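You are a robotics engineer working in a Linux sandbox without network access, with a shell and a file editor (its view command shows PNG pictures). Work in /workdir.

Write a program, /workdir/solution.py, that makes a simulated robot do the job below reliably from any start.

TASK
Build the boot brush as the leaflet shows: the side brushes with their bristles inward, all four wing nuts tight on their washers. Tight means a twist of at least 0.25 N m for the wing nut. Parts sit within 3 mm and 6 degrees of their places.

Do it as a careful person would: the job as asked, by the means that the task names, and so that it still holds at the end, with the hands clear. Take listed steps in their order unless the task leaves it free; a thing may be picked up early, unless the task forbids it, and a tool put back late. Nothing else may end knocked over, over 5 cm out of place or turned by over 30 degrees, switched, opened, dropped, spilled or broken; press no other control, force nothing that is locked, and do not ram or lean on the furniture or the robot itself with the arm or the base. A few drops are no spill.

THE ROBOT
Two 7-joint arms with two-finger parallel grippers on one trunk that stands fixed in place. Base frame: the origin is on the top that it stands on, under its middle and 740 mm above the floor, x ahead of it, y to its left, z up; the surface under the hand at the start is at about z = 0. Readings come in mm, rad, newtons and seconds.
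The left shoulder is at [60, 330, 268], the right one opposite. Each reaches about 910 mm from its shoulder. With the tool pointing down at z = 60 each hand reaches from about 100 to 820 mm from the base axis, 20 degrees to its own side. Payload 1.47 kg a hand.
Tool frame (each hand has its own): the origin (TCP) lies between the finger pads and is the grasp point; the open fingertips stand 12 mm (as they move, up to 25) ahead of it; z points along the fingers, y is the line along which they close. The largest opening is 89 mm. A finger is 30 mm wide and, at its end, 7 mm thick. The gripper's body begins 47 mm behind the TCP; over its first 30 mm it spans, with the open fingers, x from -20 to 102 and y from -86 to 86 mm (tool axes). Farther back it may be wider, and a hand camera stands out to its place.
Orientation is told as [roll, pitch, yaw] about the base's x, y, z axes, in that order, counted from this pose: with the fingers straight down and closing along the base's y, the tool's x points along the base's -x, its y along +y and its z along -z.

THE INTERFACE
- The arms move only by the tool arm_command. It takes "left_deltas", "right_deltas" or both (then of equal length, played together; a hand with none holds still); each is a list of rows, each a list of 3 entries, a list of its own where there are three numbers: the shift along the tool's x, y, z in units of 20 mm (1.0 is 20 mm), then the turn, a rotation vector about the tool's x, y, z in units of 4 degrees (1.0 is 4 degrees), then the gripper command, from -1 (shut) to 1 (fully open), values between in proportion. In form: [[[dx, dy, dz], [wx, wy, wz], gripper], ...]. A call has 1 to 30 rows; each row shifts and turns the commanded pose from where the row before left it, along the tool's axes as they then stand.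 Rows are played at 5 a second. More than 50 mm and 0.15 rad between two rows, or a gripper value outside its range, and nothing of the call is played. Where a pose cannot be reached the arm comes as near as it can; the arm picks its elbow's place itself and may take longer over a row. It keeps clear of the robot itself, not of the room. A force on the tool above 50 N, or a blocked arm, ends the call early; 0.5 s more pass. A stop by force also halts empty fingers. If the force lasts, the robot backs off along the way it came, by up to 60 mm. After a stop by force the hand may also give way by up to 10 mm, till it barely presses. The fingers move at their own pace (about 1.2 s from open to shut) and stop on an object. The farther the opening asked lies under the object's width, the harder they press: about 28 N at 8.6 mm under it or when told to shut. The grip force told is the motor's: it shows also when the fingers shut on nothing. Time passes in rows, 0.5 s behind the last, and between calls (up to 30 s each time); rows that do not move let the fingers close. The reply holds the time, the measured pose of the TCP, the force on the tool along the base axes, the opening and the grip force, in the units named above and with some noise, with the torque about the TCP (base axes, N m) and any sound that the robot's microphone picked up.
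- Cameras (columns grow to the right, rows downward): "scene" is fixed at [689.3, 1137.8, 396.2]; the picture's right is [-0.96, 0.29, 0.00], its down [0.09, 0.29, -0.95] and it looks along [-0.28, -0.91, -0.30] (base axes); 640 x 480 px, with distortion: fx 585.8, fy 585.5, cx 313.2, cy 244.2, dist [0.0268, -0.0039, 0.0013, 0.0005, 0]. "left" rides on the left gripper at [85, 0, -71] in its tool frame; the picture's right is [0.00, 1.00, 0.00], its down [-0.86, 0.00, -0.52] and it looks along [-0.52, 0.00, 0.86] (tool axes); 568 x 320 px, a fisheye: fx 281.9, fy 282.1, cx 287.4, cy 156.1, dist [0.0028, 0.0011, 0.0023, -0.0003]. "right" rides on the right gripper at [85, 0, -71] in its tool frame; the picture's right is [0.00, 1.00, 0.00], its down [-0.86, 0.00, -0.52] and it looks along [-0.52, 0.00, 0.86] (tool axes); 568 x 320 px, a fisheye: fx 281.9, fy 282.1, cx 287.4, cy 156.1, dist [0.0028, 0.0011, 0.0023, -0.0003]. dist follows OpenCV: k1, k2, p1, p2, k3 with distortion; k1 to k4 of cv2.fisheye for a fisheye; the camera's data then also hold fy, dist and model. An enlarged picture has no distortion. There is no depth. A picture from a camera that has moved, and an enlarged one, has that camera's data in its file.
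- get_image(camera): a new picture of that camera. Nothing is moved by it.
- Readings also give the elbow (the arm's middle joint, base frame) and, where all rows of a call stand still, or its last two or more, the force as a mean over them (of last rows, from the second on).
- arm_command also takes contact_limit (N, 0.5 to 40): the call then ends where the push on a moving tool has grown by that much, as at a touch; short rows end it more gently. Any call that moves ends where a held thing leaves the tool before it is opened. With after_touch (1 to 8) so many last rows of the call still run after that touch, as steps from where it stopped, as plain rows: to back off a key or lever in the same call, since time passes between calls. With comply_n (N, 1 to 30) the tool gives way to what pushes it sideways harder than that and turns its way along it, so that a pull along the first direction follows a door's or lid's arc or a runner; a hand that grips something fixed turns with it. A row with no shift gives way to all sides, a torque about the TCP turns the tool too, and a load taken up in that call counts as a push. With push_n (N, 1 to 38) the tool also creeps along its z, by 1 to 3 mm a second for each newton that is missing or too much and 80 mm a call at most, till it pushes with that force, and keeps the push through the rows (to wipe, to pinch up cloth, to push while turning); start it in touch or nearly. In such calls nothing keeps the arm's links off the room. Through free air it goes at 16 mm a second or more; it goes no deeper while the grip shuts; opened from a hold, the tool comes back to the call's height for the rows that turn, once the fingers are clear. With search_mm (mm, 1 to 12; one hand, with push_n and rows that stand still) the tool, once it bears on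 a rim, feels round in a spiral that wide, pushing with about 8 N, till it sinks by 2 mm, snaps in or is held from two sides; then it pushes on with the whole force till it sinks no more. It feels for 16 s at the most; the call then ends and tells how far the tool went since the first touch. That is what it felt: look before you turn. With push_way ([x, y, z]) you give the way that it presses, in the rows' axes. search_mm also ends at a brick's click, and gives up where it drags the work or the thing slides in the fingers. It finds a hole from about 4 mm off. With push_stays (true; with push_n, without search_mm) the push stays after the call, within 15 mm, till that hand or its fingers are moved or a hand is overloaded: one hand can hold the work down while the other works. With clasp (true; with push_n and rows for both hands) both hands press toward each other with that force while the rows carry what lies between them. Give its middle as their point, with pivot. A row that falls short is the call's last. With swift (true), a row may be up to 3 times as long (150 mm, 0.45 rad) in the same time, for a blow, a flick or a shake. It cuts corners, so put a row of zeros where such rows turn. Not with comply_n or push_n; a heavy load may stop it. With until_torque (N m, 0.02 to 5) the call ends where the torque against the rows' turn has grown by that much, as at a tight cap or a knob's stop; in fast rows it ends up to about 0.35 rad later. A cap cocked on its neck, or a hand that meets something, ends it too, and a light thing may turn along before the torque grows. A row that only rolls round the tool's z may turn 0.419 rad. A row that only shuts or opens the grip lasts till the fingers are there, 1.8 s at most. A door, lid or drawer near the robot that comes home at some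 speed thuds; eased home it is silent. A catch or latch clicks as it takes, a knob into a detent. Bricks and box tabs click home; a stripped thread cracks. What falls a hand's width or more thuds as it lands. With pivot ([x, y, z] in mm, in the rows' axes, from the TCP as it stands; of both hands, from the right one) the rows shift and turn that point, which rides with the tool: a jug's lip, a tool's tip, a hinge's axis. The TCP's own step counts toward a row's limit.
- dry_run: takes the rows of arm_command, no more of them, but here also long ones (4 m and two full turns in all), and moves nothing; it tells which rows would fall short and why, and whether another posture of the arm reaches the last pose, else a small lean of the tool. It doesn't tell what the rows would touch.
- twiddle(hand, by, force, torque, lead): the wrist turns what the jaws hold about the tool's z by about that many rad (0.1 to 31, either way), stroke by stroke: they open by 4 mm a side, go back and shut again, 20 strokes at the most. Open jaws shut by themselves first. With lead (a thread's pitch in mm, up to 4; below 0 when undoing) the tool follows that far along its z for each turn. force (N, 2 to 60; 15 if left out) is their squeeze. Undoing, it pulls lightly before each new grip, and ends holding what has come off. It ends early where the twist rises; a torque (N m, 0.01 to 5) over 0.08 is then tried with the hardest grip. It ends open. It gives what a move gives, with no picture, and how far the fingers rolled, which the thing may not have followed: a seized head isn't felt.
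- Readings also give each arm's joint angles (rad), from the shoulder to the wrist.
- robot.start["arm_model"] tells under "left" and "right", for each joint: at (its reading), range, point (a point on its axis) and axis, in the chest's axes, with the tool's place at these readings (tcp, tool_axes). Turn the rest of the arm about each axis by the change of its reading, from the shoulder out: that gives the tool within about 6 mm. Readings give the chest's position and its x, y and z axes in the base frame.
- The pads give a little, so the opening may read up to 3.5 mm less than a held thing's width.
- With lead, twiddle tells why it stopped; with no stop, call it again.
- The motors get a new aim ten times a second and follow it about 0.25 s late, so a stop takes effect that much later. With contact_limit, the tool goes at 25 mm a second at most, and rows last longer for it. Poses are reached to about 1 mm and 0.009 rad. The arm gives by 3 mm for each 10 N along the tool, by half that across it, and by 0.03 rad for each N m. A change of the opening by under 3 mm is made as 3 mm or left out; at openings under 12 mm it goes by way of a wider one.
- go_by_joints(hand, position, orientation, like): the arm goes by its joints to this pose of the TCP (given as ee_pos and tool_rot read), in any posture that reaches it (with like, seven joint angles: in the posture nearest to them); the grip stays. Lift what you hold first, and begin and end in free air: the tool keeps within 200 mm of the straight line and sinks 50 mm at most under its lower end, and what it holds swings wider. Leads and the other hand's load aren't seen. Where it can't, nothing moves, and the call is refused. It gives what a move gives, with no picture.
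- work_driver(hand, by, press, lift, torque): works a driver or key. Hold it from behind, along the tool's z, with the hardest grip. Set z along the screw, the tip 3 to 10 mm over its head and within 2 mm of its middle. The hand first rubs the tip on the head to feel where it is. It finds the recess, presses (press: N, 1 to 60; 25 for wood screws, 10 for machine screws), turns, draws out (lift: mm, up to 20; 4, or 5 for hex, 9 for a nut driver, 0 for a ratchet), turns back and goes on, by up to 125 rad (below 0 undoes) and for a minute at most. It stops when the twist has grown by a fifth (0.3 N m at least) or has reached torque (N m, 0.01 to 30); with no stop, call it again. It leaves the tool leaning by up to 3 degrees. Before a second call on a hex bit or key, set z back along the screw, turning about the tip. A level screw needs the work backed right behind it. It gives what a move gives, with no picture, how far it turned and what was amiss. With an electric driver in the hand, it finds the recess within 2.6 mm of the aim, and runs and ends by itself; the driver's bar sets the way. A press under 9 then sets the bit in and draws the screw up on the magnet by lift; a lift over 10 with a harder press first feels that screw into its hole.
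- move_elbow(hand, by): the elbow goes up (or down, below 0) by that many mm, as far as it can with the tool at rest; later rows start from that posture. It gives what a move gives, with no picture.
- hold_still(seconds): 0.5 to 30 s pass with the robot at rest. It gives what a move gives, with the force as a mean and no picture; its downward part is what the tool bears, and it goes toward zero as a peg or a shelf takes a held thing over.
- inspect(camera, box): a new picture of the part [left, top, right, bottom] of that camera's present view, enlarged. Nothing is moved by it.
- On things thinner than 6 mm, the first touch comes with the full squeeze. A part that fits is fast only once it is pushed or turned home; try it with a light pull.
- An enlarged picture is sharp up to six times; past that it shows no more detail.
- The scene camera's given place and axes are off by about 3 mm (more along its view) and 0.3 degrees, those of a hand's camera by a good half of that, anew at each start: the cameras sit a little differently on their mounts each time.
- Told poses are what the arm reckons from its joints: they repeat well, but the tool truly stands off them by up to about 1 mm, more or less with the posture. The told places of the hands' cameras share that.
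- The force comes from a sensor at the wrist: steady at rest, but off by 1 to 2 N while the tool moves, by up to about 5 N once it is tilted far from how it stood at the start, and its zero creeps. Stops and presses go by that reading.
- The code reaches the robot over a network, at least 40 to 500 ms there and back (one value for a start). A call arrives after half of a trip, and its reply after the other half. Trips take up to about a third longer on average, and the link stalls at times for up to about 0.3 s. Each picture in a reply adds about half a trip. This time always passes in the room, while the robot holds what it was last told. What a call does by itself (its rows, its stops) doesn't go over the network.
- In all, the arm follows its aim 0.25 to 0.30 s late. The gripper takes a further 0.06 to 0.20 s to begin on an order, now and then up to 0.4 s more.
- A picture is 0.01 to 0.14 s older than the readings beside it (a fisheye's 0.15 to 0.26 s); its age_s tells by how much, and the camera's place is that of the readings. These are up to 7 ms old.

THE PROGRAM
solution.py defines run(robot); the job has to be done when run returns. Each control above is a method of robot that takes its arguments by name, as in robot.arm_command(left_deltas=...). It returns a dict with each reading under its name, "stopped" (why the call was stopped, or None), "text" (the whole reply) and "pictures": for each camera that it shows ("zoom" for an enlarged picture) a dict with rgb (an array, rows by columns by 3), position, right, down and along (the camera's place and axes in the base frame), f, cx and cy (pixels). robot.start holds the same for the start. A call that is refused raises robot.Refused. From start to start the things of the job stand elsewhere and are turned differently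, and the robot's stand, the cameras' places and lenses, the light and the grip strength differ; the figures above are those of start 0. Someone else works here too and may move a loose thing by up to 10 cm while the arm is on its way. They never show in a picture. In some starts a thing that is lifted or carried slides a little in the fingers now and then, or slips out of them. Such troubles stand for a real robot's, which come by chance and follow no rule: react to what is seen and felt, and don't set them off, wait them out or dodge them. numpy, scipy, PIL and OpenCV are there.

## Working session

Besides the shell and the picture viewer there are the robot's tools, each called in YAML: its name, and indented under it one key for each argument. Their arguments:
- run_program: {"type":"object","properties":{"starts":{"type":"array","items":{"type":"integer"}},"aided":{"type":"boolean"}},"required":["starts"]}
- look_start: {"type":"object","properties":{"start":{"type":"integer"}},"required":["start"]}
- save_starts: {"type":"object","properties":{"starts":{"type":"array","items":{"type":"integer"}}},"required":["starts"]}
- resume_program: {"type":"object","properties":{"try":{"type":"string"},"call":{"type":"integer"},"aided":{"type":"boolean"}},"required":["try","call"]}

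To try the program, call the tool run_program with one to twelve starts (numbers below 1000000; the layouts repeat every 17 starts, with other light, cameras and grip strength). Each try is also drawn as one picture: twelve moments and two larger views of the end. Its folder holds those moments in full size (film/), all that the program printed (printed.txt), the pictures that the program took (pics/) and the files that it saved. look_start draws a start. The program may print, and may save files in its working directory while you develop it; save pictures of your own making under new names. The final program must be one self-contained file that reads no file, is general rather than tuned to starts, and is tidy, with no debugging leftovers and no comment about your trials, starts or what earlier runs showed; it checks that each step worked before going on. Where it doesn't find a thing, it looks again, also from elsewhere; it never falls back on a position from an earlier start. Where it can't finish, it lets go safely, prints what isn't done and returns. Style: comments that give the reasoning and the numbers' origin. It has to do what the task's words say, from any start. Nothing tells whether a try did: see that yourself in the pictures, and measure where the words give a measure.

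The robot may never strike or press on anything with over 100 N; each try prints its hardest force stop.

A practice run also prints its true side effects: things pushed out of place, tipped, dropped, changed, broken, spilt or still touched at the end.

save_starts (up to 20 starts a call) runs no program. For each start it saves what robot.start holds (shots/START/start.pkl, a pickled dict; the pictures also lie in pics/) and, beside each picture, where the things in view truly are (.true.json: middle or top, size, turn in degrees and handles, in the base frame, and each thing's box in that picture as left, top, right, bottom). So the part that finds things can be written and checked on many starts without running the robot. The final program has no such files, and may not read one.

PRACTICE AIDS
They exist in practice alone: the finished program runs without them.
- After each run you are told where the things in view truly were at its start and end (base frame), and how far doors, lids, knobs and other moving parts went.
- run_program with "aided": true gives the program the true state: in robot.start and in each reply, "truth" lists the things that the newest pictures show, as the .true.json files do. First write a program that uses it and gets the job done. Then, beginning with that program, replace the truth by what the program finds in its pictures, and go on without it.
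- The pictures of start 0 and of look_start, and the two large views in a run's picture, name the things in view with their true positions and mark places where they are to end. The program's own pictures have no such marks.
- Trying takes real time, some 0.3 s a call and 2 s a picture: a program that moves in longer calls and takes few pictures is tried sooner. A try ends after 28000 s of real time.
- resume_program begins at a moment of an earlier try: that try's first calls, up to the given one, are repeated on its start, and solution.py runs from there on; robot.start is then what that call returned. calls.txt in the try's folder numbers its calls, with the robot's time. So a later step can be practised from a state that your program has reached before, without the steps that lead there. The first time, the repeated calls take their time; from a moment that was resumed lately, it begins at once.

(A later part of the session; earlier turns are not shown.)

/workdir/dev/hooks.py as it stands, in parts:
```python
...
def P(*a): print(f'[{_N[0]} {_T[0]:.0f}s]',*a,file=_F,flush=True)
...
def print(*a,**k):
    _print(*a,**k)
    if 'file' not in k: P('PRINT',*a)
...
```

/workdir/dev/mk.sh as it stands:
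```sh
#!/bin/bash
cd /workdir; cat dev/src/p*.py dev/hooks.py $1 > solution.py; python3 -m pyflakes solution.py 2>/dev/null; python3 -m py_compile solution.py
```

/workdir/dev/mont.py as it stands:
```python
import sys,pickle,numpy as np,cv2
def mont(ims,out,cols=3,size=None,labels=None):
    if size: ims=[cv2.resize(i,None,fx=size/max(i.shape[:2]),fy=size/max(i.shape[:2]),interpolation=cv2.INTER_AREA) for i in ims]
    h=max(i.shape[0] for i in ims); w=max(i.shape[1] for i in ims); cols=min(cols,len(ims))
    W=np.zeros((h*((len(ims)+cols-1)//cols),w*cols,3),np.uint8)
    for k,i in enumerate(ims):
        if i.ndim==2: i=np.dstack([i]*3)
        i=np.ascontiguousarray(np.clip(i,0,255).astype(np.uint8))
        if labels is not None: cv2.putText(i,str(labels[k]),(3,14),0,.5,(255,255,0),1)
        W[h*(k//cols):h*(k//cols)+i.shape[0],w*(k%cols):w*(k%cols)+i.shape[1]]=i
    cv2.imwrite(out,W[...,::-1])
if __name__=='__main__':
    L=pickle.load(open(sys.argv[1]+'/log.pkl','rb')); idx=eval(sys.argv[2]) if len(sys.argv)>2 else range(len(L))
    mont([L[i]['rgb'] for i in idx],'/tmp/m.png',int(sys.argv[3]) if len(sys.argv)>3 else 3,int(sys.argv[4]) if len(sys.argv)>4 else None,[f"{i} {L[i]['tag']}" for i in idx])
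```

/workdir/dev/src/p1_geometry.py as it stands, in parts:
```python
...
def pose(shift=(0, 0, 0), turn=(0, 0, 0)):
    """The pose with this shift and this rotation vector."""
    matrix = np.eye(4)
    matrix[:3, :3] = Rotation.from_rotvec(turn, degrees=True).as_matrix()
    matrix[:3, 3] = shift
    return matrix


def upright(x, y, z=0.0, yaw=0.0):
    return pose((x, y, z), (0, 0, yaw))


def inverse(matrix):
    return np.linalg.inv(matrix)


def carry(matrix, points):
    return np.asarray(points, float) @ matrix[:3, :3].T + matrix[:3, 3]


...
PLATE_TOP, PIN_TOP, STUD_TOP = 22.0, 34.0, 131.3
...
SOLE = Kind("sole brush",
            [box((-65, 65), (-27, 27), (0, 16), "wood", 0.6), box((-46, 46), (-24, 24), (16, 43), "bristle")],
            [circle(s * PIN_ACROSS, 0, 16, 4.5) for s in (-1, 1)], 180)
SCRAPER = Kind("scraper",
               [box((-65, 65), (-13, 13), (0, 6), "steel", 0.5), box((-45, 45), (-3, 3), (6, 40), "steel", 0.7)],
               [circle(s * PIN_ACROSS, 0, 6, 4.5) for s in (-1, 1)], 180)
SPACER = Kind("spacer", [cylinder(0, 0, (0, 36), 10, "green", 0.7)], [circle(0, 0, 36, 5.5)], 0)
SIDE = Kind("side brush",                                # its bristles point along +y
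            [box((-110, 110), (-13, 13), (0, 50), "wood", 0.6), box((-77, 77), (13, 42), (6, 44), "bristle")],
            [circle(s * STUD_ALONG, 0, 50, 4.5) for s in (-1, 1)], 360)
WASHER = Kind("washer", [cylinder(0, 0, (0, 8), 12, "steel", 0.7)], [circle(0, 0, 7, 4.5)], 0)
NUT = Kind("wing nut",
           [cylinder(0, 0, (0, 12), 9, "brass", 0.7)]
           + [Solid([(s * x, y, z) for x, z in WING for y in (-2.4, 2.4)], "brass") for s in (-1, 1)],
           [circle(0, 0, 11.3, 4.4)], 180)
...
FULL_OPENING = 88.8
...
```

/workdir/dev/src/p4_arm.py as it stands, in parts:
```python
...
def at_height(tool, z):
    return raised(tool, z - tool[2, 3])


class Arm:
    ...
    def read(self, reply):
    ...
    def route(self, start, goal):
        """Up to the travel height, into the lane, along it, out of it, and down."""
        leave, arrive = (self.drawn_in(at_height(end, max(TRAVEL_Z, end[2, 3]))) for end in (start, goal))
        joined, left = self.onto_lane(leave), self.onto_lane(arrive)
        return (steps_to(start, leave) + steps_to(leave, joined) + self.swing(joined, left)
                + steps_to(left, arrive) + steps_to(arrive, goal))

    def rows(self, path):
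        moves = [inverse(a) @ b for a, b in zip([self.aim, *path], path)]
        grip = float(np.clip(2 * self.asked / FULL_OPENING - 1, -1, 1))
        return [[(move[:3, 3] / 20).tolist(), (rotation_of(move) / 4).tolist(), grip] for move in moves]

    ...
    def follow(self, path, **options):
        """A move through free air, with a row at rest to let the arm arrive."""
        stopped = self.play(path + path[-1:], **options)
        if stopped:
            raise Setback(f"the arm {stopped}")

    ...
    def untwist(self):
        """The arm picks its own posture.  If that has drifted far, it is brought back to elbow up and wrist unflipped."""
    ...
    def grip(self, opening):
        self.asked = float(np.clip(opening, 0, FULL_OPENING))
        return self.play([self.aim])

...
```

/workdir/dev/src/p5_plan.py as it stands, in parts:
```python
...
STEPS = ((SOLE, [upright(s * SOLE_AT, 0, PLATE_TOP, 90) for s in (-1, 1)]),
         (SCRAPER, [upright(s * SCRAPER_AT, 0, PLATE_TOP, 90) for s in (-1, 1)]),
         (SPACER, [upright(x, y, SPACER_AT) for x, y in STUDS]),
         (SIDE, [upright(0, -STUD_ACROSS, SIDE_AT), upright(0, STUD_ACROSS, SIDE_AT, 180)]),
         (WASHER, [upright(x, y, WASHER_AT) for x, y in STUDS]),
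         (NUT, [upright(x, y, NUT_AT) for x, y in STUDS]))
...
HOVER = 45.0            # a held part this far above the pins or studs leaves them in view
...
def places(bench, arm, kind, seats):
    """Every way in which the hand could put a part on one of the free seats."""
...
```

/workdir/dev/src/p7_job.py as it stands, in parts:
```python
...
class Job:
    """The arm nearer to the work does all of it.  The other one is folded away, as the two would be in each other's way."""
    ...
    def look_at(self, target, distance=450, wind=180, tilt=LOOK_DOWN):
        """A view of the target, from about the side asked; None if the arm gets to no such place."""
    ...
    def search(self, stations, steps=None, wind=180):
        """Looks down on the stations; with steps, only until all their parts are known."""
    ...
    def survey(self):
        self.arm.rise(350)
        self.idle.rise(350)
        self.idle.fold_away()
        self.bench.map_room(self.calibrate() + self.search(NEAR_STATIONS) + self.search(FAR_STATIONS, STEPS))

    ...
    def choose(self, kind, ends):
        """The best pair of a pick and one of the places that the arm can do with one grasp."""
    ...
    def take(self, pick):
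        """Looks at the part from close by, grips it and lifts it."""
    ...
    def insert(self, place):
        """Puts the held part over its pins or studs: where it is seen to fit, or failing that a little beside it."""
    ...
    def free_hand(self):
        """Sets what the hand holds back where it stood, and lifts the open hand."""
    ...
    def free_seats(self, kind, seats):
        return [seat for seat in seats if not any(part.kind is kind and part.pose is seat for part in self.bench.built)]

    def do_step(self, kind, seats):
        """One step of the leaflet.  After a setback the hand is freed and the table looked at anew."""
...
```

```bash
cd /workdir/runs/037_start106; python3 -c "
import sys; sys.path.insert(0,'/workdir/dev')
from mont import mont
import cv2
n=['109','120','123','184','185','188']
mont([cv2.imread(f'pics/{i}_zoom.png')[...,::-1] for i in n],'/tmp/m.png',3,480,n)"; cd ..; for r in 037_start100 037_start101 037_start102 032_start59 032_start66 031_start52; do echo $r; cut -c1-70 $r/printed.txt; done
```

```text
037_start100
Trying again: the arm stopped in row 6 (left hand): the held thing lef
Trying again: the arm stopped in row 5 (left hand): the held thing lef
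Trying again: the arm stopped in row 13 (left hand): the held thing le
The boot brush is built and its wing nuts are tight.
037_start101
Trying again: the arm stopped in row 6 (left hand): the held thing lef
Trying again: the arm stopped in row 5 (left hand): the held thing lef
The boot brush is built and its wing nuts are tight.
037_start102
Trying again: the sole brush is not seen in the hand as it was taken.
Trying again: the arm stopped in row 5 (left hand): the held thing lef
Trying again: the arm stopped in row 5 (left hand): the held thing lef
The boot brush is built and its wing nuts are tight.
032_start59
Trying again: the arm stopped in row 5 (left hand): the held thing lef
Trying again: the fingers did not close on the scraper.
Trying again: the arm stopped in row 5 (left hand): the held thing lef
Trying again: the arm stopped in row 6 (left hand): the held thing lef
Trying again: the arm stopped in row 4 (left hand): the held thing lef
The boot brush is built and its wing nuts are tight.
032_start66
Trying again: the arm stopped in row 5 (left hand): the held thing lef
Trying again: the arm stopped in row 4 (left hand): the held thing lef
Trying again: the arm stopped in row 6 (left hand): the held thing lef
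The boot brush is built and its wing nuts are tight.
031_start52
Trying again: the side brush is no longer where it was.
Trying again: the side brush is not seen in the hand as it was taken.
Trying again: the arm stopped in row 4 (left hand): the held thing lef
Trying again: the arm stopped in row 9 (left hand): the held thing lef
Trying again: the arm stopped in row 5 (left hand): the held thing lef
undo torque [-0.47, -0.51]
The boot brush is built and its wing nuts are tight.
```

View /tmp/m.png

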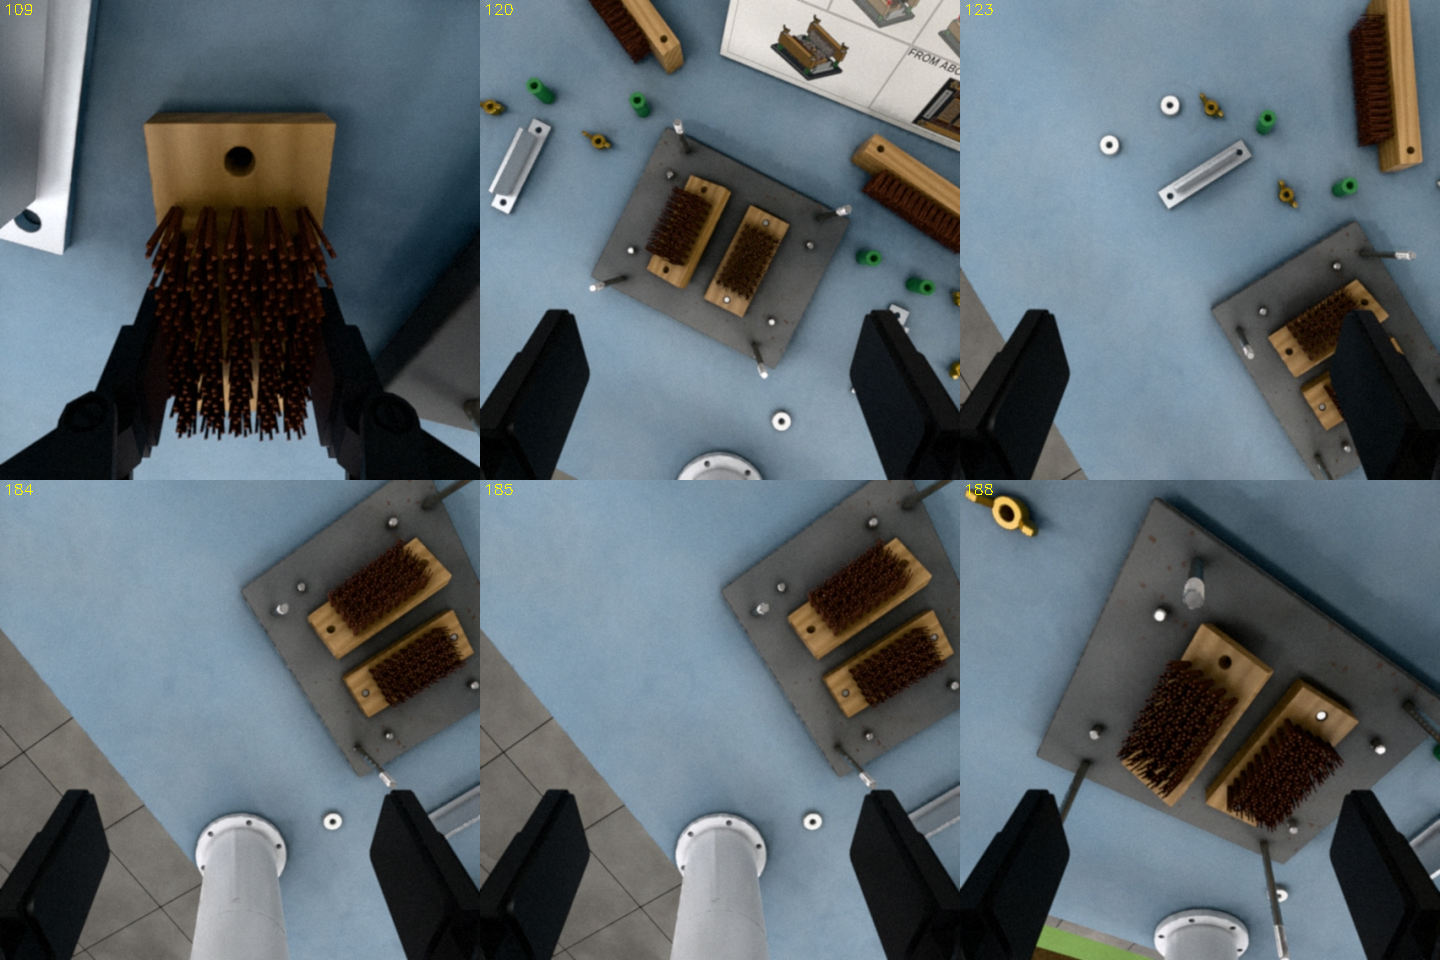

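```bash
cd /workdir/runs; python3 - <<'E'
import glob,re,os
for f in sorted(glob.glob('0[123]*/trace.txt')):
    cur=None;n=0
    for l in open(f):
        if '=====' in l: cur=l.split('=====')[1].split('pick')[0].strip(); n+=1
        if 'stop:' in l and 'held thing left' in l: print(f[:-10],n,cur,re.search(r'row \d+',l).group(0))
E
ls -d 0[23]*_start* | cut -d_ -f1 | uniq -c | tr '\n' ';'
```

```text
023_start22 1 sole brush left row 5
023_start25 2 sole brush left row 5
023_start26 1 sole brush left row 5
023_start27 16 washer right row 1
027_start31 1 sole brush row 5
027_start36 11 washer row 6
027_start36 17 wing nut row 5
027_start40 11 washer row 3
027_start44 17 wing nut row 5
030_start11 2 fallen wing nut row 7
030_start16 8 spacer row 7
031_start49 15 washer row 4
031_start52 12 side brush row 4
031_start52 14 washer row 9
031_start52 19 wing nut row 5
032_start51 1 sole brush row 4
032_start54 17 wing nut row 13
032_start59 2 sole brush row 5
032_start59 6 scraper row 5
032_start59 12 side brush row 6
032_start59 14 side brush row 4
032_start66 9 side brush row 5
032_start66 11 side brush row 4
032_start66 20 wing nut row 6
036_start49 2 sole brush row 5
036_start49 8 spacer row 5
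      2 020;      1 021;      1 022;      8 023;      1 024;      8 025;      2 026;      8 027;      1 028;      4 029;      5 030;      8 031;     12 032;      8 033;      4 034;      5 035;      5 036;     12 037;
```

```bash
cd /workdir; cp -r dev/src dev/src_v5; cp solution.py dev/final_037.py; ls shots | tr '\n' ' '; python3 - <<'E'
import pickle
for s in range(17):
    d=pickle.load(open(f'/workdir/shots/{s}/start.pkl','rb')); print(s,d['left_ee_pos'],d['right_ee_pos'])
E
cat shots/0/pics/*left.true.json | head -c 900; nproc
```

```text
0 1 10 11 12 13 14 15 16 2 3 4 5 6 7 8 9 0 [411.5, 491.4, 298.8] [457.5, 68.6, 254.2]
1 [343.0, 511.4, 354.3] [389.4, 38.3, 283.4]
2 [419.8, 474.7, 266.9] [387.1, 58.6, 311.5]
3 [342.0, 490.9, 340.7] [455.7, 82.3, 304.2]
4 [428.5, 476.7, 306.1] [462.1, 29.8, 324.4]
5 [384.4, 447.9, 317.9] [387.8, 54.1, 316.3]
6 [425.7, 453.1, 299.3] [459.4, 53.3, 264.2]
7 [359.2, 530.7, 354.0] [461.9, 28.3, 260.1]
8 [393.0, 488.8, 272.7] [461.0, 43.8, 251.2]
9 [324.7, 471.7, 306.3] [462.1, 4.6, 335.7]
10 [374.9, 519.9, 313.0] [386.9, 61.8, 324.5]
11 [357.0, 520.4, 353.7] [461.6, 26.9, 337.1]
12 [337.5, 413.5, 349.7] [388.1, 51.5, 309.5]
13 [422.5, 511.6, 283.4] [462.1, 21.0, 289.2]
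14 [337.4, 438.9, 354.2] [459.4, 56.4, 263.1]
15 [396.4, 498.3, 352.9] [460.9, 43.3, 342.9]
16 [388.7, 491.1, 335.4] [461.8, 25.9, 244.4]
{"time_s": 0.0, "things": [{"name": "boot brush base", "centre": [407.0, 230.0, 66.0], "size": [270.0, 220.0, 131.0], "yaw": -135.0, "tilt": 0, "foot_top_z": [0.0, 131.0], "box": [1, -67, 235, 206]}, {"name": "sole brush", "centre": [540.0, 398.0, 22.0], "size": [54.0, 130.0, 43.0], "yaw": -136.0, "tilt": 0, "foot_top_z": [0.0, 43.0], "box": [189, 110, 268, 190]}, {"name": "mud scraper", "centre": [571.0, 452.0, 20.0], "size": [26.0, 130.0, 40.0], "yaw": -132.0, "tilt": 0, "foot_top_z": [0.0, 40.0], "box": [231, 134, 296, 198]}, {"name": "side brush", "centre": [701.0, 326.0, 25.0], "size": [220.0, 55.0, 50.0], "yaw": 46.0, "tilt": 0, "foot_top_z": [0.0, 50.0], "box": [137, 190, 245, 275]}, {"name": "sole brush", "centre": [249.0, 109.0, 22.0], "size": [54.0, 130.0, 43.0], "yaw": -129.0, "tilt": 0, "foot_top_z": [0.0, 43.0], "box": [3, -68, 83, 49]}, {"name": "mud scraper", "centre": [112
```

```bash
cd /workdir; cat > dev/x_drop.py <<'E'
_STARTS=[[411.5,491.4],[343.0,511.4],[419.8,474.7],[342.0,490.9],[428.5,476.7],[384.4,447.9],[425.7,453.1],[359.2,530.7],[393.0,488.8],[324.7,471.7],[374.9,519.9],[357.0,520.4],[337.5,413.5],[422.5,511.6],[337.4,438.9],[396.4,498.3],[388.7,491.1]]
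def _which(s): return int(np.argmin(np.linalg.norm(np.array(_STARTS)-s.arm.robot.start['left_ee_pos'][:2],axis=1)))
def _release(s,place,rng,over):
    a=s.arm; B=s.bench; kind=s.held.kind
    entry=PIN_TOP if kind in (SOLE,SCRAPER) else STUD_TOP
    goal=at_height(B.base.pose@place.target@upright(0,0,0,place.turn),entry+HOVER)@inverse(s.held.pose)
    path=a.route(a.aim,goal); loc=np.abs(carry(inverse(B.base.pose),[p[:3,3] for p in path]))
    above=(loc[:,0]<150)&(loc[:,1]<125); idx=np.flatnonzero(above if over else ~above) if over is not None else np.arange(len(path))
    i=int(rng.choice(idx)) if len(idx) else 2
    if i>20: a.follow(path[:i-15]); path=path[i-15:]; i=15
    path=(path+[path[-1]]*3)[:i+4]; rows=a.rows(path); a.asked=s.width+14
    for r in rows[i:]: r[2]=float(2*a.asked/FULL_OPENING-1)
    r=a.robot.arm_command(left_deltas=rows); a.read(r); a.aim=a.tool; a.grip(a.asked)
    P('DROP',kind.name,carry(inverse(B.base.pose),a.tool[:3,3]))
    s.held=None
def _b(s):
    w=_which(s); s.survey(); a=s.arm; B=s.bench; rng=np.random.default_rng(w); seats=dict(STEPS)
    k,pre,drops={0:(0,SOLE,[(SOLE,1),(SCRAPER,0),(SCRAPER,0),(SIDE,0),(SIDE,0)]),1:(0,SOLE,[(SOLE,1),(SCRAPER,0),(SCRAPER,0),(SIDE,0),(SIDE,0)]),
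      2:(0,None,[(SOLE,1),(SOLE,1),(SCRAPER,0),(SCRAPER,0),(SIDE,0),(SIDE,0)]),
      3:(1,None,[(SCRAPER,1)]*2+[(SPACER,1)]*4),4:(1,None,[(SCRAPER,1)]*2+[(SPACER,1)]*4),5:(1,SCRAPER,[(SCRAPER,1)]+[(SPACER,1)]*4),
      6:(3,None,[(SIDE,1)]*2),7:(3,None,[(SIDE,1)]*2),8:(3,SIDE,[(SIDE,1)])}.get(w,(4,None,[(WASHER,1)]*4+[(NUT,1)]*4))
    for kind,se in STEPS[:k]: s.do_step(kind,se)
    if pre: s.do_step(pre,seats[pre][:1])
    for kind,over in drops:
        try:
            pick,place=s.choose(kind,places(B,a,kind,s.free_seats(kind,seats[kind]))); s.take(pick); s.failed=[]
            _release(s,place,rng,over); at=a.tool[:3,3]*(1,1,0)
            s.free_hand(); a.untwist()
            c=carry(B.base.pose,(0,0,40)) if over else at
            for stand in (((400,180),(330,90,0),(330,270,0)) if over else ((400,180),)): s.look_at(c,*stand)
            Bi=inverse(B.base.pose)
            P('TRUTH',[(t['name'][-6:],*carry(Bi,t['centre']).round().astype(int).tolist(),t['tilt']) for t in _TRUTH[0] if kind.name in t['name']])
        except Setback as e: P('SETBACK',kind.name,e); s.free_hand(); a.untwist()
Job.build=_b
E
dev/mk.sh dev/x_drop.py
```

```text
(no output)
```

run_program:
  starts: [0,1,2,3,4,5,6,7,8,9,10,11]
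  aided: true

```text
start 0: the program ran to its end; ended at 331 s after 191 calls; force stops 0; side effects: bb side2 was dropped, not set down; bb scraper2 was dropped, not set down; bb scraper1 was dropped, not set down; bb side1 was dropped, not set down; picture: runs/038_start0/film.png
truly, at the start (base frame, mm): boot brush base middle [407.0, 230.0, 66.0], turned -135.0 degrees; sole brush middle [540.0, 398.0, 22.0], turned -136.0 degrees; mud scraper middle [571.0, 452.0, 20.0], turned -132.0 degrees; side brush middle [701.0, 326.0, 25.0], turned 46.0 degrees; sole brush middle [249.0, 109.0, 22.0], turned -129.0 degrees; mud scraper middle [117.0, 125.0, 20.0], turned -133.0 degrees; side brush middle [317.0, -91.0, 25.0], turned 41.0 degrees; green spacer middle [587.0, 189.0, 18.0], turned -129.0 degrees; thick washer middle [506.0, 547.0, 4.0], turned -132.0 degrees; green spacer middle [626.0, 331.0, 18.0], turned -157.0 degrees; thick washer middle [606.0, 528.0, 4.0], turned -127.0 degrees; green spacer middle [435.0, 40.0, 18.0], turned -122.0 degrees; thick washer middle [107.0, 50.0, 4.0], turned -125.0 degrees; green spacer middle [281.0, -5.0, 18.0], turned -111.0 degrees; thick washer middle [145.0, 172.0, 4.0], turned -157.0 degrees; wing nut middle [708.0, 455.0, 11.0], turned -122.0 degrees
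truly, at the end (base frame, mm): boot brush base middle [407.0, 230.0, 66.0], turned -135.0 degrees; sole brush middle [471.0, 443.0, 22.0], turned -127.0 degrees; mud scraper middle [442.0, 396.0, 24.0], turned -133.0 degrees; side brush middle [696.0, 325.0, 24.0], turned 45.0 degrees; sole brush middle [381.0, 204.0, 44.0], turned -135.0 degrees; mud scraper middle [287.0, 53.0, 20.0], turned -69.0 degrees; side brush middle [124.0, 102.0, 24.0], turned 130.0 degrees; green spacer middle [587.0, 189.0, 18.0], turned -129.0 degrees; thick washer middle [506.0, 547.0, 4.0], turned -132.0 degrees; green spacer middle [626.0, 331.0, 18.0], turned -157.0 degrees; thick washer middle [606.0, 528.0, 4.0], turned -127.0 degrees; green spacer middle [435.0, 40.0, 18.0], turned -122.0 degrees; thick washer middle [107.0, 50.0, 4.0], turned -125.0 degrees; green spacer middle [281.0, -5.0, 18.0], turned -111.0 degrees; thick washer middle [144.0, 172.0, 4.0], turned -157.0 degrees; wing nut middle [708.0, 455.0, 11.0], turned -122.0 degrees
Not done: 1 x sole brush to fit, 2 x scraper to fit, 4 x spacer to fit, 2 x side brush to fit, 4 x washer to fit, 4 x wing nut to fit, 4 x wing nut to tighten.

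start 1: the program ran to its end; ended at 323 s after 199 calls; force stops 0; side effects: bb sole2 was dropped, not set down; bb scraper1 was dropped, not set down; bb side2 was dropped, not set down; bb scraper2 was dropped, not set down; picture: runs/038_start1/film.png
truly, at the start (base frame, mm): boot brush base middle [407.0, 230.0, 66.0], turned -135.0 degrees; sole brush middle [471.0, 441.0, 22.0], turned -131.0 degrees; mud scraper middle [558.0, 473.0, 20.0], turned -133.0 degrees; side brush middle [706.0, 322.0, 25.0], turned 51.0 degrees; sole brush middle [247.0, 106.0, 22.0], turned -131.0 degrees; mud scraper middle [189.0, 68.0, 20.0], turned -139.0 degrees; side brush middle [303.0, -79.0, 25.0], turned 48.0 degrees; green spacer middle [606.0, 211.0, 18.0], turned -127.0 degrees; thick washer middle [589.0, 574.0, 4.0], turned -113.0 degrees; green spacer middle [533.0, 343.0, 18.0], turned -123.0 degrees; thick washer middle [609.0, 502.0, 4.0], turned -117.0 degrees; green spacer middle [313.0, 34.0, 18.0], turned -146.0 degrees; thick washer middle [99.0, 114.0, 4.0], turned -155.0 degrees; green spacer middle [248.0, -17.0, 18.0], turned -131.0 degrees; thick washer middle [130.0, 58.0, 4.0], turned -146.0 degrees; wing nut middle [685.0, 491.0, 11.0], turned -153.0 degrees
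truly, at the end (base frame, mm): boot brush base middle [407.0, 230.0, 66.0], turned -135.0 degrees; sole brush middle [381.0, 205.0, 44.0], turned -135.0 degrees; mud scraper middle [508.0, 469.0, 20.0], turned -141.0 degrees; side brush middle [713.0, 320.0, 25.0], turned 53.0 degrees; sole brush middle [475.0, 305.0, 44.0], turned 24.0 degrees; mud scraper middle [196.0, -29.0, 33.0], turned -139.0 degrees; side brush middle [357.0, 112.0, 59.0], turned 113.0 degrees; green spacer middle [606.0, 211.0, 18.0], turned -127.0 degrees; thick washer middle [589.0, 574.0, 4.0], turned -113.0 degrees; green spacer middle [533.0, 343.0, 18.0], turned -123.0 degrees; thick washer middle [609.0, 502.0, 4.0], turned -117.0 degrees; green spacer middle [313.0, 34.0, 18.0], turned -146.0 degrees; thick washer middle [99.0, 114.0, 4.0], turned -155.0 degrees; green spacer middle [248.0, -17.0, 18.0], turned -131.0 degrees; thick washer middle [130.0, 58.0, 4.0], turned -146.0 degrees; wing nut middle [685.0, 491.0, 11.0], turned -153.0 degrees
Stopped: the left arm fell short of its aim.
Not done: 1 x sole brush to fit, 2 x scraper to fit, 4 x spacer to fit, 2 x side brush to fit, 4 x washer to fit, 4 x wing nut to fit, 4 x wing nut to tighten.

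start 2: the program ran to its end; ended at 324 s after 195 calls; force stops 0; side effects: bb sole1 was dropped, not set down; bb sole2 was dropped, not set down; bb side2 was dropped, not set down; bb scraper2 was dropped, not set down; bb side1 was dropped, not set down; picture: runs/038_start2/film.png
truly, at the start (base frame, mm): boot brush base middle [386.0, 257.0, 66.0], turned -142.0 degrees; sole brush middle [507.0, 426.0, 22.0], turned -133.0 degrees; mud scraper middle [573.0, 465.0, 20.0], turned -133.0 degrees; side brush middle [717.0, 356.0, 25.0], turned 43.0 degrees; sole brush middle [242.0, 111.0, 22.0], turned -143.0 degrees; mud scraper middle [160.0, 83.0, 20.0], turned -132.0 degrees; side brush middle [332.0, -87.0, 25.0], turned 41.0 degrees; green spacer middle [562.0, 184.0, 18.0], turned -131.0 degrees; thick washer middle [460.0, 540.0, 4.0], turned -100.0 degrees; green spacer middle [622.0, 347.0, 18.0], turned -156.0 degrees; thick washer middle [584.0, 537.0, 4.0], turned -102.0 degrees; green spacer middle [434.0, 45.0, 18.0], turned -137.0 degrees; thick washer middle [55.0, 90.0, 4.0], turned -164.0 degrees; green spacer middle [282.0, -36.0, 18.0], turned -123.0 degrees; thick washer middle [149.0, 172.0, 4.0], turned -162.0 degrees; wing nut middle [669.0, 485.0, 11.0], turned -133.0 degrees
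truly, at the end (base frame, mm): boot brush base middle [386.0, 257.0, 66.0], turned -142.0 degrees; sole brush middle [314.0, 200.0, 48.0], turned 37.0 degrees; mud scraper middle [588.0, 482.0, 20.0], turned -139.0 degrees; side brush middle [525.0, 428.0, 33.0], turned 35.0 degrees; sole brush middle [489.0, 125.0, 26.0], turned -47.0 degrees; mud scraper middle [147.0, 79.0, 9.0], turned 41.0 degrees; side brush middle [250.0, 24.0, 28.0], turned 24.0 degrees; green spacer middle [562.0, 184.0, 18.0], turned -131.0 degrees; thick washer middle [460.0, 540.0, 4.0], turned -100.0 degrees; green spacer middle [622.0, 347.0, 18.0], turned -156.0 degrees; thick washer middle [584.0, 537.0, 4.0], turned -102.0 degrees; green spacer middle [434.0, 45.0, 18.0], turned -137.0 degrees; thick washer middle [55.0, 90.0, 4.0], turned -164.0 degrees; green spacer middle [282.0, -36.0, 18.0], turned -123.0 degrees; thick washer middle [149.0, 172.0, 4.0], turned -162.0 degrees; wing nut middle [669.0, 485.0, 11.0], turned -133.0 degrees
Not done: 2 x sole brush to fit, 2 x scraper to fit, 4 x spacer to fit, 2 x side brush to fit, 4 x washer to fit, 4 x wing nut to fit, 4 x wing nut to tighten.

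start 3: the program ran to its end; ended at 487 s after 282 calls; force stops 0; side effects: none; picture: runs/038_start3/film.png
truly, at the start (base frame, mm): boot brush base middle [407.0, 230.0, 66.0], turned -135.0 degrees; sole brush middle [501.0, 408.0, 22.0], turned -141.0 degrees; mud scraper middle [528.0, 499.0, 20.0], turned -124.0 degrees; side brush middle [690.0, 314.0, 25.0], turned 45.0 degrees; sole brush middle [240.0, 109.0, 22.0], turned -142.0 degrees; mud scraper middle [187.0, 48.0, 20.0], turned -135.0 degrees; side brush middle [288.0, -78.0, 25.0], turned 46.0 degrees; green spacer middle [588.0, 333.0, 18.0], turned -137.0 degrees; thick washer middle [489.0, 597.0, 4.0], turned -131.0 degrees; green spacer middle [609.0, 366.0, 18.0], turned -136.0 degrees; thick washer middle [571.0, 545.0, 4.0], turned -130.0 degrees; green spacer middle [338.0, 59.0, 18.0], turned -147.0 degrees; thick washer middle [124.0, 184.0, 4.0], turned -138.0 degrees; green spacer middle [413.0, 34.0, 18.0], turned -132.0 degrees; thick washer middle [97.0, 17.0, 4.0], turned -130.0 degrees; wing nut middle [601.0, 432.0, 11.0], turned -142.0 degrees
truly, at the end (base frame, mm): boot brush base middle [407.0, 230.0, 66.0], turned -135.0 degrees; sole brush middle [432.0, 254.0, 44.0], turned -135.0 degrees; mud scraper middle [535.0, 357.0, 9.0], turned 43.0 degrees; side brush middle [690.0, 314.0, 25.0], turned 45.0 degrees; sole brush middle [381.0, 204.0, 44.0], turned -135.0 degrees; mud scraper middle [249.0, 81.0, 20.0], turned -136.0 degrees; side brush middle [288.0, -78.0, 25.0], turned 46.0 degrees; green spacer middle [429.0, 322.0, 32.0], turned -156.0 degrees; thick washer middle [489.0, 597.0, 4.0], turned -131.0 degrees; green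 spacer middle [509.0, 347.0, 14.0], turned -11.0 degrees; thick washer middle [571.0, 545.0, 4.0], turned -130.0 degrees; green spacer middle [308.0, 90.0, 18.0], turned -130.0 degrees; thick washer middle [124.0, 184.0, 4.0], turned -138.0 degrees; green spacer middle [431.0, 65.0, 10.0], turned 44.0 degrees; thick washer middle [97.0, 17.0, 4.0], turned -130.0 degrees; wing nut middle [601.0, 432.0, 11.0], turned -142.0 degrees
Not done: 2 x scraper to fit, 4 x spacer to fit, 2 x side brush to fit, 4 x washer to fit, 4 x wing nut to fit, 4 x wing nut to tighten.

start 4: the program ran to its end; ended at 605 s after 321 calls; force stops 0; side effects: none; picture: runs/038_start4/film.png
truly, at the start (base frame, mm): boot brush base middle [383.0, 227.0, 66.0], turned -134.0 degrees; sole brush middle [471.0, 430.0, 22.0], turned -114.0 degrees; mud scraper middle [568.0, 449.0, 20.0], turned -134.0 degrees; side brush middle [731.0, 261.0, 25.0], turned 19.0 degrees; sole brush middle [238.0, 114.0, 22.0], turned -136.0 degrees; mud scraper middle [186.0, 64.0, 20.0], turned -132.0 degrees; side brush middle [357.0, -43.0, 25.0], turned 39.0 degrees; green spacer middle [592.0, 271.0, 18.0], turned -159.0 degrees; thick washer middle [575.0, 580.0, 4.0], turned -113.0 degrees; green spacer middle [648.0, 389.0, 18.0], turned -152.0 degrees; thick washer middle [645.0, 515.0, 4.0], turned -160.0 degrees; green spacer middle [313.0, 47.0, 18.0], turned -132.0 degrees; thick washer middle [137.0, 219.0, 4.0], turned -129.0 degrees; green spacer middle [257.0, -6.0, 18.0], turned -135.0 degrees; thick washer middle [92.0, 64.0, 4.0], turned -107.0 degrees; wing nut middle [654.0, 462.0, 11.0], turned -120.0 degrees
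truly, at the end (base frame, mm): boot brush base middle [383.0, 227.0, 66.0], turned -134.0 degrees; sole brush middle [409.0, 253.0, 44.0], turned 46.0 degrees; mud scraper middle [279.0, 129.0, 18.0], turned 46.0 degrees; side brush middle [731.0, 261.0, 25.0], turned 19.0 degrees; sole brush middle [358.0, 201.0, 44.0], turned -134.0 degrees; mud scraper middle [313.0, 156.0, 42.0], turned -134.0 degrees; side brush middle [357.0, -43.0, 25.0], turned 39.0 degrees; green spacer middle [472.0, 1.0, 10.0], turned 138.0 degrees; thick washer middle [575.0, 580.0, 4.0], turned -113.0 degrees; green spacer middle [794.0, 391.0, 10.0], turned -89.0 degrees; thick washer middle [645.0, 515.0, 4.0], turned -160.0 degrees; green spacer middle [551.0, 134.0, 10.0], turned -4.0 degrees; thick washer middle [137.0, 219.0, 4.0], turned -129.0 degrees; green spacer middle [382.0, 95.0, 40.0], turned 166.0 degrees; thick washer middle [92.0, 64.0, 4.0], turned -107.0 degrees; wing nut middle [654.0, 462.0, 11.0], turned -120.0 degrees
Trying again: the fingers did not close on the sole brush.
Not done: 2 x scraper to fit, 4 x spacer to fit, 2 x side brush to fit, 4 x washer to fit, 4 x wing nut to fit, 4 x wing nut to tighten.

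start 5: the program ran to its end; ended at 556 s after 298 calls; force stops 0; side effects: none; picture: runs/038_start5/film.png
truly, at the start (base frame, mm): boot brush base middle [389.0, 248.0, 66.0], turned -140.0 degrees; sole brush middle [498.0, 421.0, 22.0], turned -134.0 degrees; mud scraper middle [569.0, 449.0, 20.0], turned -130.0 degrees; side brush middle [724.0, 301.0, 25.0], turned 38.0 degrees; sole brush middle [203.0, 141.0, 22.0], turned -139.0 degrees; mud scraper middle [190.0, 66.0, 20.0], turned -137.0 degrees; side brush middle [321.0, -72.0, 25.0], turned 51.0 degrees; green spacer middle [593.0, 326.0, 18.0], turned -131.0 degrees; thick washer middle [570.0, 559.0, 4.0], turned -131.0 degrees; green spacer middle [633.0, 364.0, 18.0], turned -156.0 degrees; thick washer middle [611.0, 510.0, 4.0], turned -118.0 degrees; green spacer middle [502.0, 54.0, 18.0], turned -169.0 degrees; thick washer middle [97.0, 127.0, 4.0], turned -111.0 degrees; green spacer middle [309.0, 78.0, 18.0], turned -108.0 degrees; thick washer middle [116.0, 39.0, 4.0], turned -156.0 degrees; wing nut middle [683.0, 495.0, 11.0], turned -158.0 degrees
truly, at the end (base frame, mm): boot brush base middle [389.0, 248.0, 66.0], turned -140.0 degrees; sole brush middle [417.0, 270.0, 44.0], turned -140.0 degrees; mud scraper middle [499.0, 338.0, 18.0], turned 40.0 degrees; side brush middle [724.0, 301.0, 25.0], turned 38.0 degrees; sole brush middle [361.0, 225.0, 44.0], turned -140.0 degrees; mud scraper middle [312.0, 183.0, 42.0], turned -141.0 degrees; side brush middle [321.0, -72.0, 25.0], turned 51.0 degrees; green spacer middle [474.0, 298.0, 32.0], turned -29.0 degrees; thick washer middle [570.0, 559.0, 4.0], turned -131.0 degrees; green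 spacer middle [412.0, 254.0, 83.0], turned -170.0 degrees; thick washer middle [611.0, 510.0, 4.0], turned -118.0 degrees; green spacer middle [501.0, -2.0, 18.0], turned -61.0 degrees; thick washer middle [97.0, 127.0, 4.0], turned -111.0 degrees; green spacer middle [584.0, 117.0, 10.0], turned 6.0 degrees; thick washer middle [116.0, 39.0, 4.0], turned -156.0 degrees; wing nut middle [683.0, 495.0, 11.0], turned -158.0 degrees
Not done: 1 x scraper to fit, 4 x spacer to fit, 2 x side brush to fit, 4 x washer to fit, 4 x wing nut to fit, 4 x wing nut to tighten.

start 6: the program ran to its end; ended at 634 s after 386 calls; force stops 0; side effects: none; picture: runs/038_start6/film.png
truly, at the start (base frame, mm): boot brush base middle [373.0, 255.0, 66.0], turned -131.0 degrees; sole brush middle [504.0, 412.0, 22.0], turned -140.0 degrees; mud scraper middle [541.0, 484.0, 20.0], turned -137.0 degrees; side brush middle [734.0, 287.0, 25.0], turned 37.0 degrees; sole brush middle [237.0, 111.0, 22.0], turned -130.0 degrees; mud scraper middle [156.0, 90.0, 20.0], turned -135.0 degrees; side brush middle [375.0, -28.0, 25.0], turned 52.0 degrees; green spacer middle [559.0, 221.0, 18.0], turned -119.0 degrees; thick washer middle [463.0, 580.0, 4.0], turned -148.0 degrees; green spacer middle [626.0, 301.0, 18.0], turned -145.0 degrees; thick washer middle [531.0, 558.0, 4.0], turned -118.0 degrees; green spacer middle [341.0, 43.0, 18.0], turned -140.0 degrees; thick washer middle [45.0, 121.0, 4.0], turned -112.0 degrees; green spacer middle [299.0, 23.0, 18.0], turned -127.0 degrees; thick washer middle [157.0, -34.0, 4.0], turned -130.0 degrees; wing nut middle [657.0, 439.0, 11.0], turned -150.0 degrees
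truly, at the end (base frame, mm): boot brush base middle [373.0, 255.0, 66.0], turned -131.0 degrees; sole brush middle [350.0, 228.0, 44.0], turned -131.0 degrees; mud scraper middle [308.0, 179.0, 42.0], turned -131.0 degrees; side brush middle [343.0, 336.0, 71.0], turned -163.0 degrees; sole brush middle [397.0, 282.0, 44.0], turned -131.0 degrees; mud scraper middle [439.0, 331.0, 42.0], turned -131.0 degrees; side brush middle [589.0, 122.0, 24.0], turned -2.0 degrees; green spacer middle [241.0, 244.0, 40.0], turned -155.0 degrees; thick washer middle [463.0, 580.0, 4.0], turned -148.0 degrees; green spacer middle [366.0, 387.0, 40.0], turned -90.0 degrees; thick washer middle [531.0, 558.0, 4.0], turned -118.0 degrees; green spacer middle [505.0, 266.0, 40.0], turned -130.0 degrees; thick washer middle [45.0, 121.0, 4.0], turned -112.0 degrees; green spacer middle [380.0, 123.0, 40.0], turned -154.0 degrees; thick washer middle [157.0, -34.0, 4.0], turned -130.0 degrees; wing nut middle [657.0, 439.0, 11.0], turned -150.0 degrees
Not done: 2 x side brush to fit, 4 x washer to fit, 4 x wing nut to fit, 4 x wing nut to tighten.

start 7: the program ran to its end; ended at 763 s after 382 calls; force stops 0; side effects: none; picture: runs/038_start7/film.png
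truly, at the start (base frame, mm): boot brush base middle [382.0, 247.0, 66.0], turned -135.0 degrees; sole brush middle [517.0, 390.0, 22.0], turned -146.0 degrees; mud scraper middle [543.0, 475.0, 20.0], turned -130.0 degrees; side brush middle [673.0, 306.0, 25.0], turned 47.0 degrees; sole brush middle [223.0, 131.0, 22.0], turned -126.0 degrees; mud scraper middle [159.0, 80.0, 20.0], turned -137.0 degrees; side brush middle [337.0, -38.0, 25.0], turned 44.0 degrees; green spacer middle [592.0, 318.0, 18.0], turned -127.0 degrees; thick washer middle [497.0, 571.0, 4.0], turned -121.0 degrees; green spacer middle [638.0, 382.0, 18.0], turned -144.0 degrees; thick washer middle [613.0, 520.0, 4.0], turned -141.0 degrees; green spacer middle [433.0, 97.0, 18.0], turned -150.0 degrees; thick washer middle [79.0, 86.0, 4.0], turned -129.0 degrees; green spacer middle [267.0, 32.0, 18.0], turned -132.0 degrees; thick washer middle [188.0, -11.0, 4.0], turned -140.0 degrees; wing nut middle [675.0, 460.0, 11.0], turned -142.0 degrees
truly, at the end (base frame, mm): boot brush base middle [382.0, 247.0, 66.0], turned -135.0 degrees; sole brush middle [357.0, 221.0, 44.0], turned -135.0 degrees; mud scraper middle [311.0, 176.0, 42.0], turned -135.0 degrees; side brush middle [408.0, 345.0, 87.0], turned -148.0 degrees; sole brush middle [407.0, 272.0, 44.0], turned -135.0 degrees; mud scraper middle [453.0, 317.0, 42.0], turned -135.0 degrees; side brush middle [453.0, 225.0, 76.0], turned -122.0 degrees; green spacer middle [514.0, 249.0, 40.0], turned -169.0 degrees; thick washer middle [497.0, 571.0, 4.0], turned -121.0 degrees; green spacer middle [379.0, 115.0, 40.0], turned 178.0 degrees; thick washer middle [613.0, 520.0, 4.0], turned -141.0 degrees; green spacer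 middle [250.0, 245.0, 40.0], turned -29.0 degrees; thick washer middle [79.0, 86.0, 4.0], turned -129.0 degrees; green spacer middle [385.0, 379.0, 40.0], turned -31.0 degrees; thick washer middle [188.0, -11.0, 4.0], turned -140.0 degrees; wing nut middle [675.0, 460.0, 11.0], turned -142.0 degrees
Not done: 2 x side brush to fit, 4 x washer to fit, 4 x wing nut to fit, 4 x wing nut to tighten.

start 8: the program ran to its end; ended at 610 s after 389 calls; force stops 0; side effects: none; picture: runs/038_start8/film.png
truly, at the start (base frame, mm): boot brush base middle [390.0, 255.0, 66.0], turned -131.0 degrees; sole brush middle [502.0, 422.0, 22.0], turned -128.0 degrees; mud scraper middle [569.0, 463.0, 20.0], turned -141.0 degrees; side brush middle [690.0, 314.0, 25.0], turned 45.0 degrees; sole brush middle [237.0, 117.0, 22.0], turned -143.0 degrees; mud scraper middle [185.0, 51.0, 20.0], turned -136.0 degrees; side brush middle [301.0, -63.0, 25.0], turned 45.0 degrees; green spacer middle [570.0, 352.0, 18.0], turned -134.0 degrees; thick washer middle [598.0, 570.0, 4.0], turned -166.0 degrees; green spacer middle [644.0, 371.0, 18.0], turned -158.0 degrees; thick washer middle [608.0, 330.0, 4.0], turned -112.0 degrees; green spacer middle [309.0, 50.0, 18.0], turned -128.0 degrees; thick washer middle [143.0, 184.0, 4.0], turned -115.0 degrees; green spacer middle [283.0, 7.0, 18.0], turned -135.0 degrees; thick washer middle [70.0, 79.0, 4.0], turned -160.0 degrees; wing nut middle [683.0, 497.0, 11.0], turned -115.0 degrees
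truly, at the end (base frame, mm): boot brush base middle [390.0, 255.0, 66.0], turned -131.0 degrees; sole brush middle [413.0, 281.0, 44.0], turned -131.0 degrees; mud scraper middle [456.0, 329.0, 42.0], turned -131.0 degrees; side brush middle [308.0, 357.0, 56.0], turned 177.0 degrees; sole brush middle [366.0, 227.0, 44.0], turned -131.0 degrees; mud scraper middle [324.0, 180.0, 42.0], turned -131.0 degrees; side brush middle [448.0, 204.0, 83.0], turned 49.0 degrees; green spacer middle [396.0, 123.0, 40.0], turned 177.0 degrees; thick washer middle [598.0, 570.0, 4.0], turned -166.0 degrees; green spacer middle [258.0, 244.0, 40.0], turned 154.0 degrees; thick washer middle [608.0, 330.0, 4.0], turned -112.0 degrees; green spacer middle [522.0, 266.0, 40.0], turned -79.0 degrees; thick washer middle [143.0, 184.0, 4.0], turned -115.0 degrees; green spacer middle [383.0, 387.0, 40.0], turned -45.0 degrees; thick washer middle [70.0, 79.0, 4.0], turned -160.0 degrees; wing nut middle [683.0, 497.0, 11.0], turned -115.0 degrees
Not done: 1 x side brush to fit, 4 x washer to fit, 4 x wing nut to fit, 4 x wing nut to tighten.

start 9: the program ran to its end; ended at 1129 s after 670 calls; force stops 0; side effects: none; picture: runs/038_start9/film.png
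truly, at the start (base frame, mm): boot brush base middle [393.0, 238.0, 66.0], turned -134.0 degrees; sole brush middle [507.0, 414.0, 22.0], turned -129.0 degrees; mud scraper middle [583.0, 442.0, 20.0], turned -131.0 degrees; side brush middle [733.0, 289.0, 25.0], turned 50.0 degrees; sole brush middle [182.0, 194.0, 22.0], turned -136.0 degrees; mud scraper middle [142.0, 120.0, 20.0], turned -138.0 degrees; side brush middle [322.0, -53.0, 25.0], turned 45.0 degrees; green spacer middle [615.0, 300.0, 18.0], turned -110.0 degrees; thick washer middle [620.0, 555.0, 4.0], turned -103.0 degrees; green spacer middle [653.0, 345.0, 18.0], turned -132.0 degrees; thick washer middle [513.0, 506.0, 4.0], turned -136.0 degrees; green spacer middle [302.0, 77.0, 18.0], turned -136.0 degrees; thick washer middle [25.0, 166.0, 4.0], turned -143.0 degrees; green spacer middle [232.0, 58.0, 18.0], turned -109.0 degrees; thick washer middle [74.0, 48.0, 4.0], turned -136.0 degrees; wing nut middle [651.0, 470.0, 11.0], turned -127.0 degrees
truly, at the end (base frame, mm): boot brush base middle [393.0, 238.0, 66.0], turned -134.0 degrees; sole brush middle [368.0, 213.0, 44.0], turned -134.0 degrees; mud scraper middle [323.0, 166.0, 42.0], turned -134.0 degrees; side brush middle [447.0, 184.0, 83.0], turned 46.0 degrees; sole brush middle [418.0, 264.0, 44.0], turned -135.0 degrees; mud scraper middle [463.0, 310.0, 42.0], turned -134.0 degrees; side brush middle [338.0, 293.0, 83.0], turned -134.0 degrees; green spacer middle [261.0, 235.0, 40.0], turned -153.0 degrees; thick washer middle [351.0, 167.0, 30.0], turned 18.0 degrees; green spacer middle [392.0, 106.0, 40.0], turned -173.0 degrees; thick washer middle [261.0, 235.0, 112.0], turned -172.0 degrees; green spacer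 middle [525.0, 242.0, 40.0], turned -125.0 degrees; thick washer middle [316.0, 207.0, 34.0], turned -106.0 degrees; green spacer middle [394.0, 371.0, 40.0], turned 3.0 degrees; thick washer middle [261.0, 235.0, 120.0], turned 178.0 degrees; wing nut middle [435.0, 305.0, 31.0], turned -49.0 degrees
Not done: 4 x washer to fit, 4 x wing nut to fit, 4 x wing nut to tighten.

start 10: the program ran to its end; ended at 1204 s after 660 calls; force stops 0; side effects: none; picture: runs/038_start10/film.png
truly, at the start (base frame, mm): boot brush base middle [382.0, 253.0, 66.0], turned -126.0 degrees; sole brush middle [526.0, 401.0, 22.0], turned -130.0 degrees; mud scraper middle [578.0, 445.0, 20.0], turned -135.0 degrees; side brush middle [743.0, 303.0, 25.0], turned 57.0 degrees; sole brush middle [241.0, 117.0, 22.0], turned -137.0 degrees; mud scraper middle [139.0, 102.0, 20.0], turned -133.0 degrees; side brush middle [322.0, -53.0, 25.0], turned 45.0 degrees; green spacer middle [617.0, 313.0, 18.0], turned -126.0 degrees; thick washer middle [482.0, 549.0, 4.0], turned -142.0 degrees; green spacer middle [627.0, 219.0, 18.0], turned -127.0 degrees; thick washer middle [582.0, 535.0, 4.0], turned -112.0 degrees; green spacer middle [335.0, 41.0, 18.0], turned -120.0 degrees; thick washer middle [35.0, 149.0, 4.0], turned -97.0 degrees; green spacer middle [307.0, 9.0, 18.0], turned -136.0 degrees; thick washer middle [236.0, 34.0, 4.0], turned -126.0 degrees; wing nut middle [716.0, 385.0, 11.0], turned -145.0 degrees
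truly, at the end (base frame, mm): boot brush base middle [382.0, 253.0, 66.0], turned -126.0 degrees; sole brush middle [404.0, 282.0, 44.0], turned -126.0 degrees; mud scraper middle [323.0, 172.0, 42.0], turned -126.0 degrees; side brush middle [444.0, 207.0, 83.0], turned 54.0 degrees; sole brush middle [361.0, 224.0, 44.0], turned -126.0 degrees; mud scraper middle [441.0, 334.0, 42.0], turned 54.0 degrees; side brush middle [319.0, 299.0, 83.0], turned -126.0 degrees; green spacer middle [400.0, 122.0, 40.0], turned -150.0 degrees; thick washer middle [433.0, 303.0, 34.0], turned -113.0 degrees; green spacer middle [512.0, 275.0, 40.0], turned -137.0 degrees; thick washer middle [392.0, 99.0, 33.0], turned 104.0 degrees; green spacer middle [363.0, 384.0, 40.0], turned 11.0 degrees; thick washer middle [35.0, 149.0, 4.0], turned -97.0 degrees; green spacer middle [251.0, 230.0, 40.0], turned -128.0 degrees; thick washer middle [400.0, 122.0, 112.0], turned -126.0 degrees; wing nut middle [439.0, 311.0, 47.0], turned -120.0 degrees
Not done: 4 x washer to fit, 4 x wing nut to fit, 4 x wing nut to tighten.

start 11: the program ran to its end; ended at 1591 s after 800 calls; force stops 0; side effects: none; picture: runs/038_start11/film.png
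truly, at the start (base frame, mm): boot brush base middle [394.0, 241.0, 66.0], turned -136.0 degrees; sole brush middle [517.0, 392.0, 22.0], turned -144.0 degrees; mud scraper middle [554.0, 466.0, 20.0], turned -140.0 degrees; side brush middle [634.0, 219.0, 25.0], turned 48.0 degrees; sole brush middle [196.0, 142.0, 22.0], turned -132.0 degrees; mud scraper middle [146.0, 100.0, 20.0], turned -137.0 degrees; side brush middle [388.0, -27.0, 25.0], turned 39.0 degrees; green spacer middle [597.0, 321.0, 18.0], turned -153.0 degrees; thick washer middle [542.0, 575.0, 4.0], turned -141.0 degrees; green spacer middle [643.0, 387.0, 18.0], turned -143.0 degrees; thick washer middle [461.0, 517.0, 4.0], turned -127.0 degrees; green spacer middle [321.0, 35.0, 18.0], turned -132.0 degrees; thick washer middle [122.0, 217.0, 4.0], turned -124.0 degrees; green spacer middle [282.0, -12.0, 18.0], turned -106.0 degrees; thick washer middle [128.0, 0.0, 4.0], turned -138.0 degrees; wing nut middle [728.0, 366.0, 11.0], turned -134.0 degrees
truly, at the end (base frame, mm): boot brush base middle [394.0, 241.0, 66.0], turned -136.0 degrees; sole brush middle [368.0, 215.0, 44.0], turned -135.0 degrees; mud scraper middle [466.0, 311.0, 42.0], turned -136.0 degrees; side brush middle [449.0, 186.0, 83.0], turned 44.0 degrees; sole brush middle [420.0, 266.0, 44.0], turned -136.0 degrees; mud scraper middle [323.0, 170.0, 42.0], turned -135.0 degrees; side brush middle [341.0, 296.0, 83.0], turned -136.0 degrees; green spacer middle [262.0, 240.0, 40.0], turned 157.0 degrees; thick washer middle [869.0, 571.0, 4.0], turned 134.0 degrees; green spacer middle [391.0, 108.0, 40.0], turned 170.0 degrees; thick washer middle [164.0, 202.0, 11.0], turned 18.0 degrees; green spacer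 middle [526.0, 241.0, 40.0], turned -131.0 degrees; thick washer middle [360.0, 167.0, 29.0], turned -55.0 degrees; green spacer middle [398.0, 373.0, 40.0], turned 7.0 degrees; thick washer middle [350.0, 117.0, 30.0], turned 64.0 degrees; wing nut middle [435.0, 259.0, 76.0], turned 144.0 degrees
Trying again: the fingers did not close on the scraper.
Trying again: the arm stopped in row 5 (left hand): the held thing left the tool; the commanded pose is now the measured one.
Trying again: the arm stopped in row 5 (left hand): the held thing left the tool; the commanded pose is now the measured one.
Not done: 4 x washer to fit, 4 x wing nut to fit, 4 x wing nut to tighten.
```

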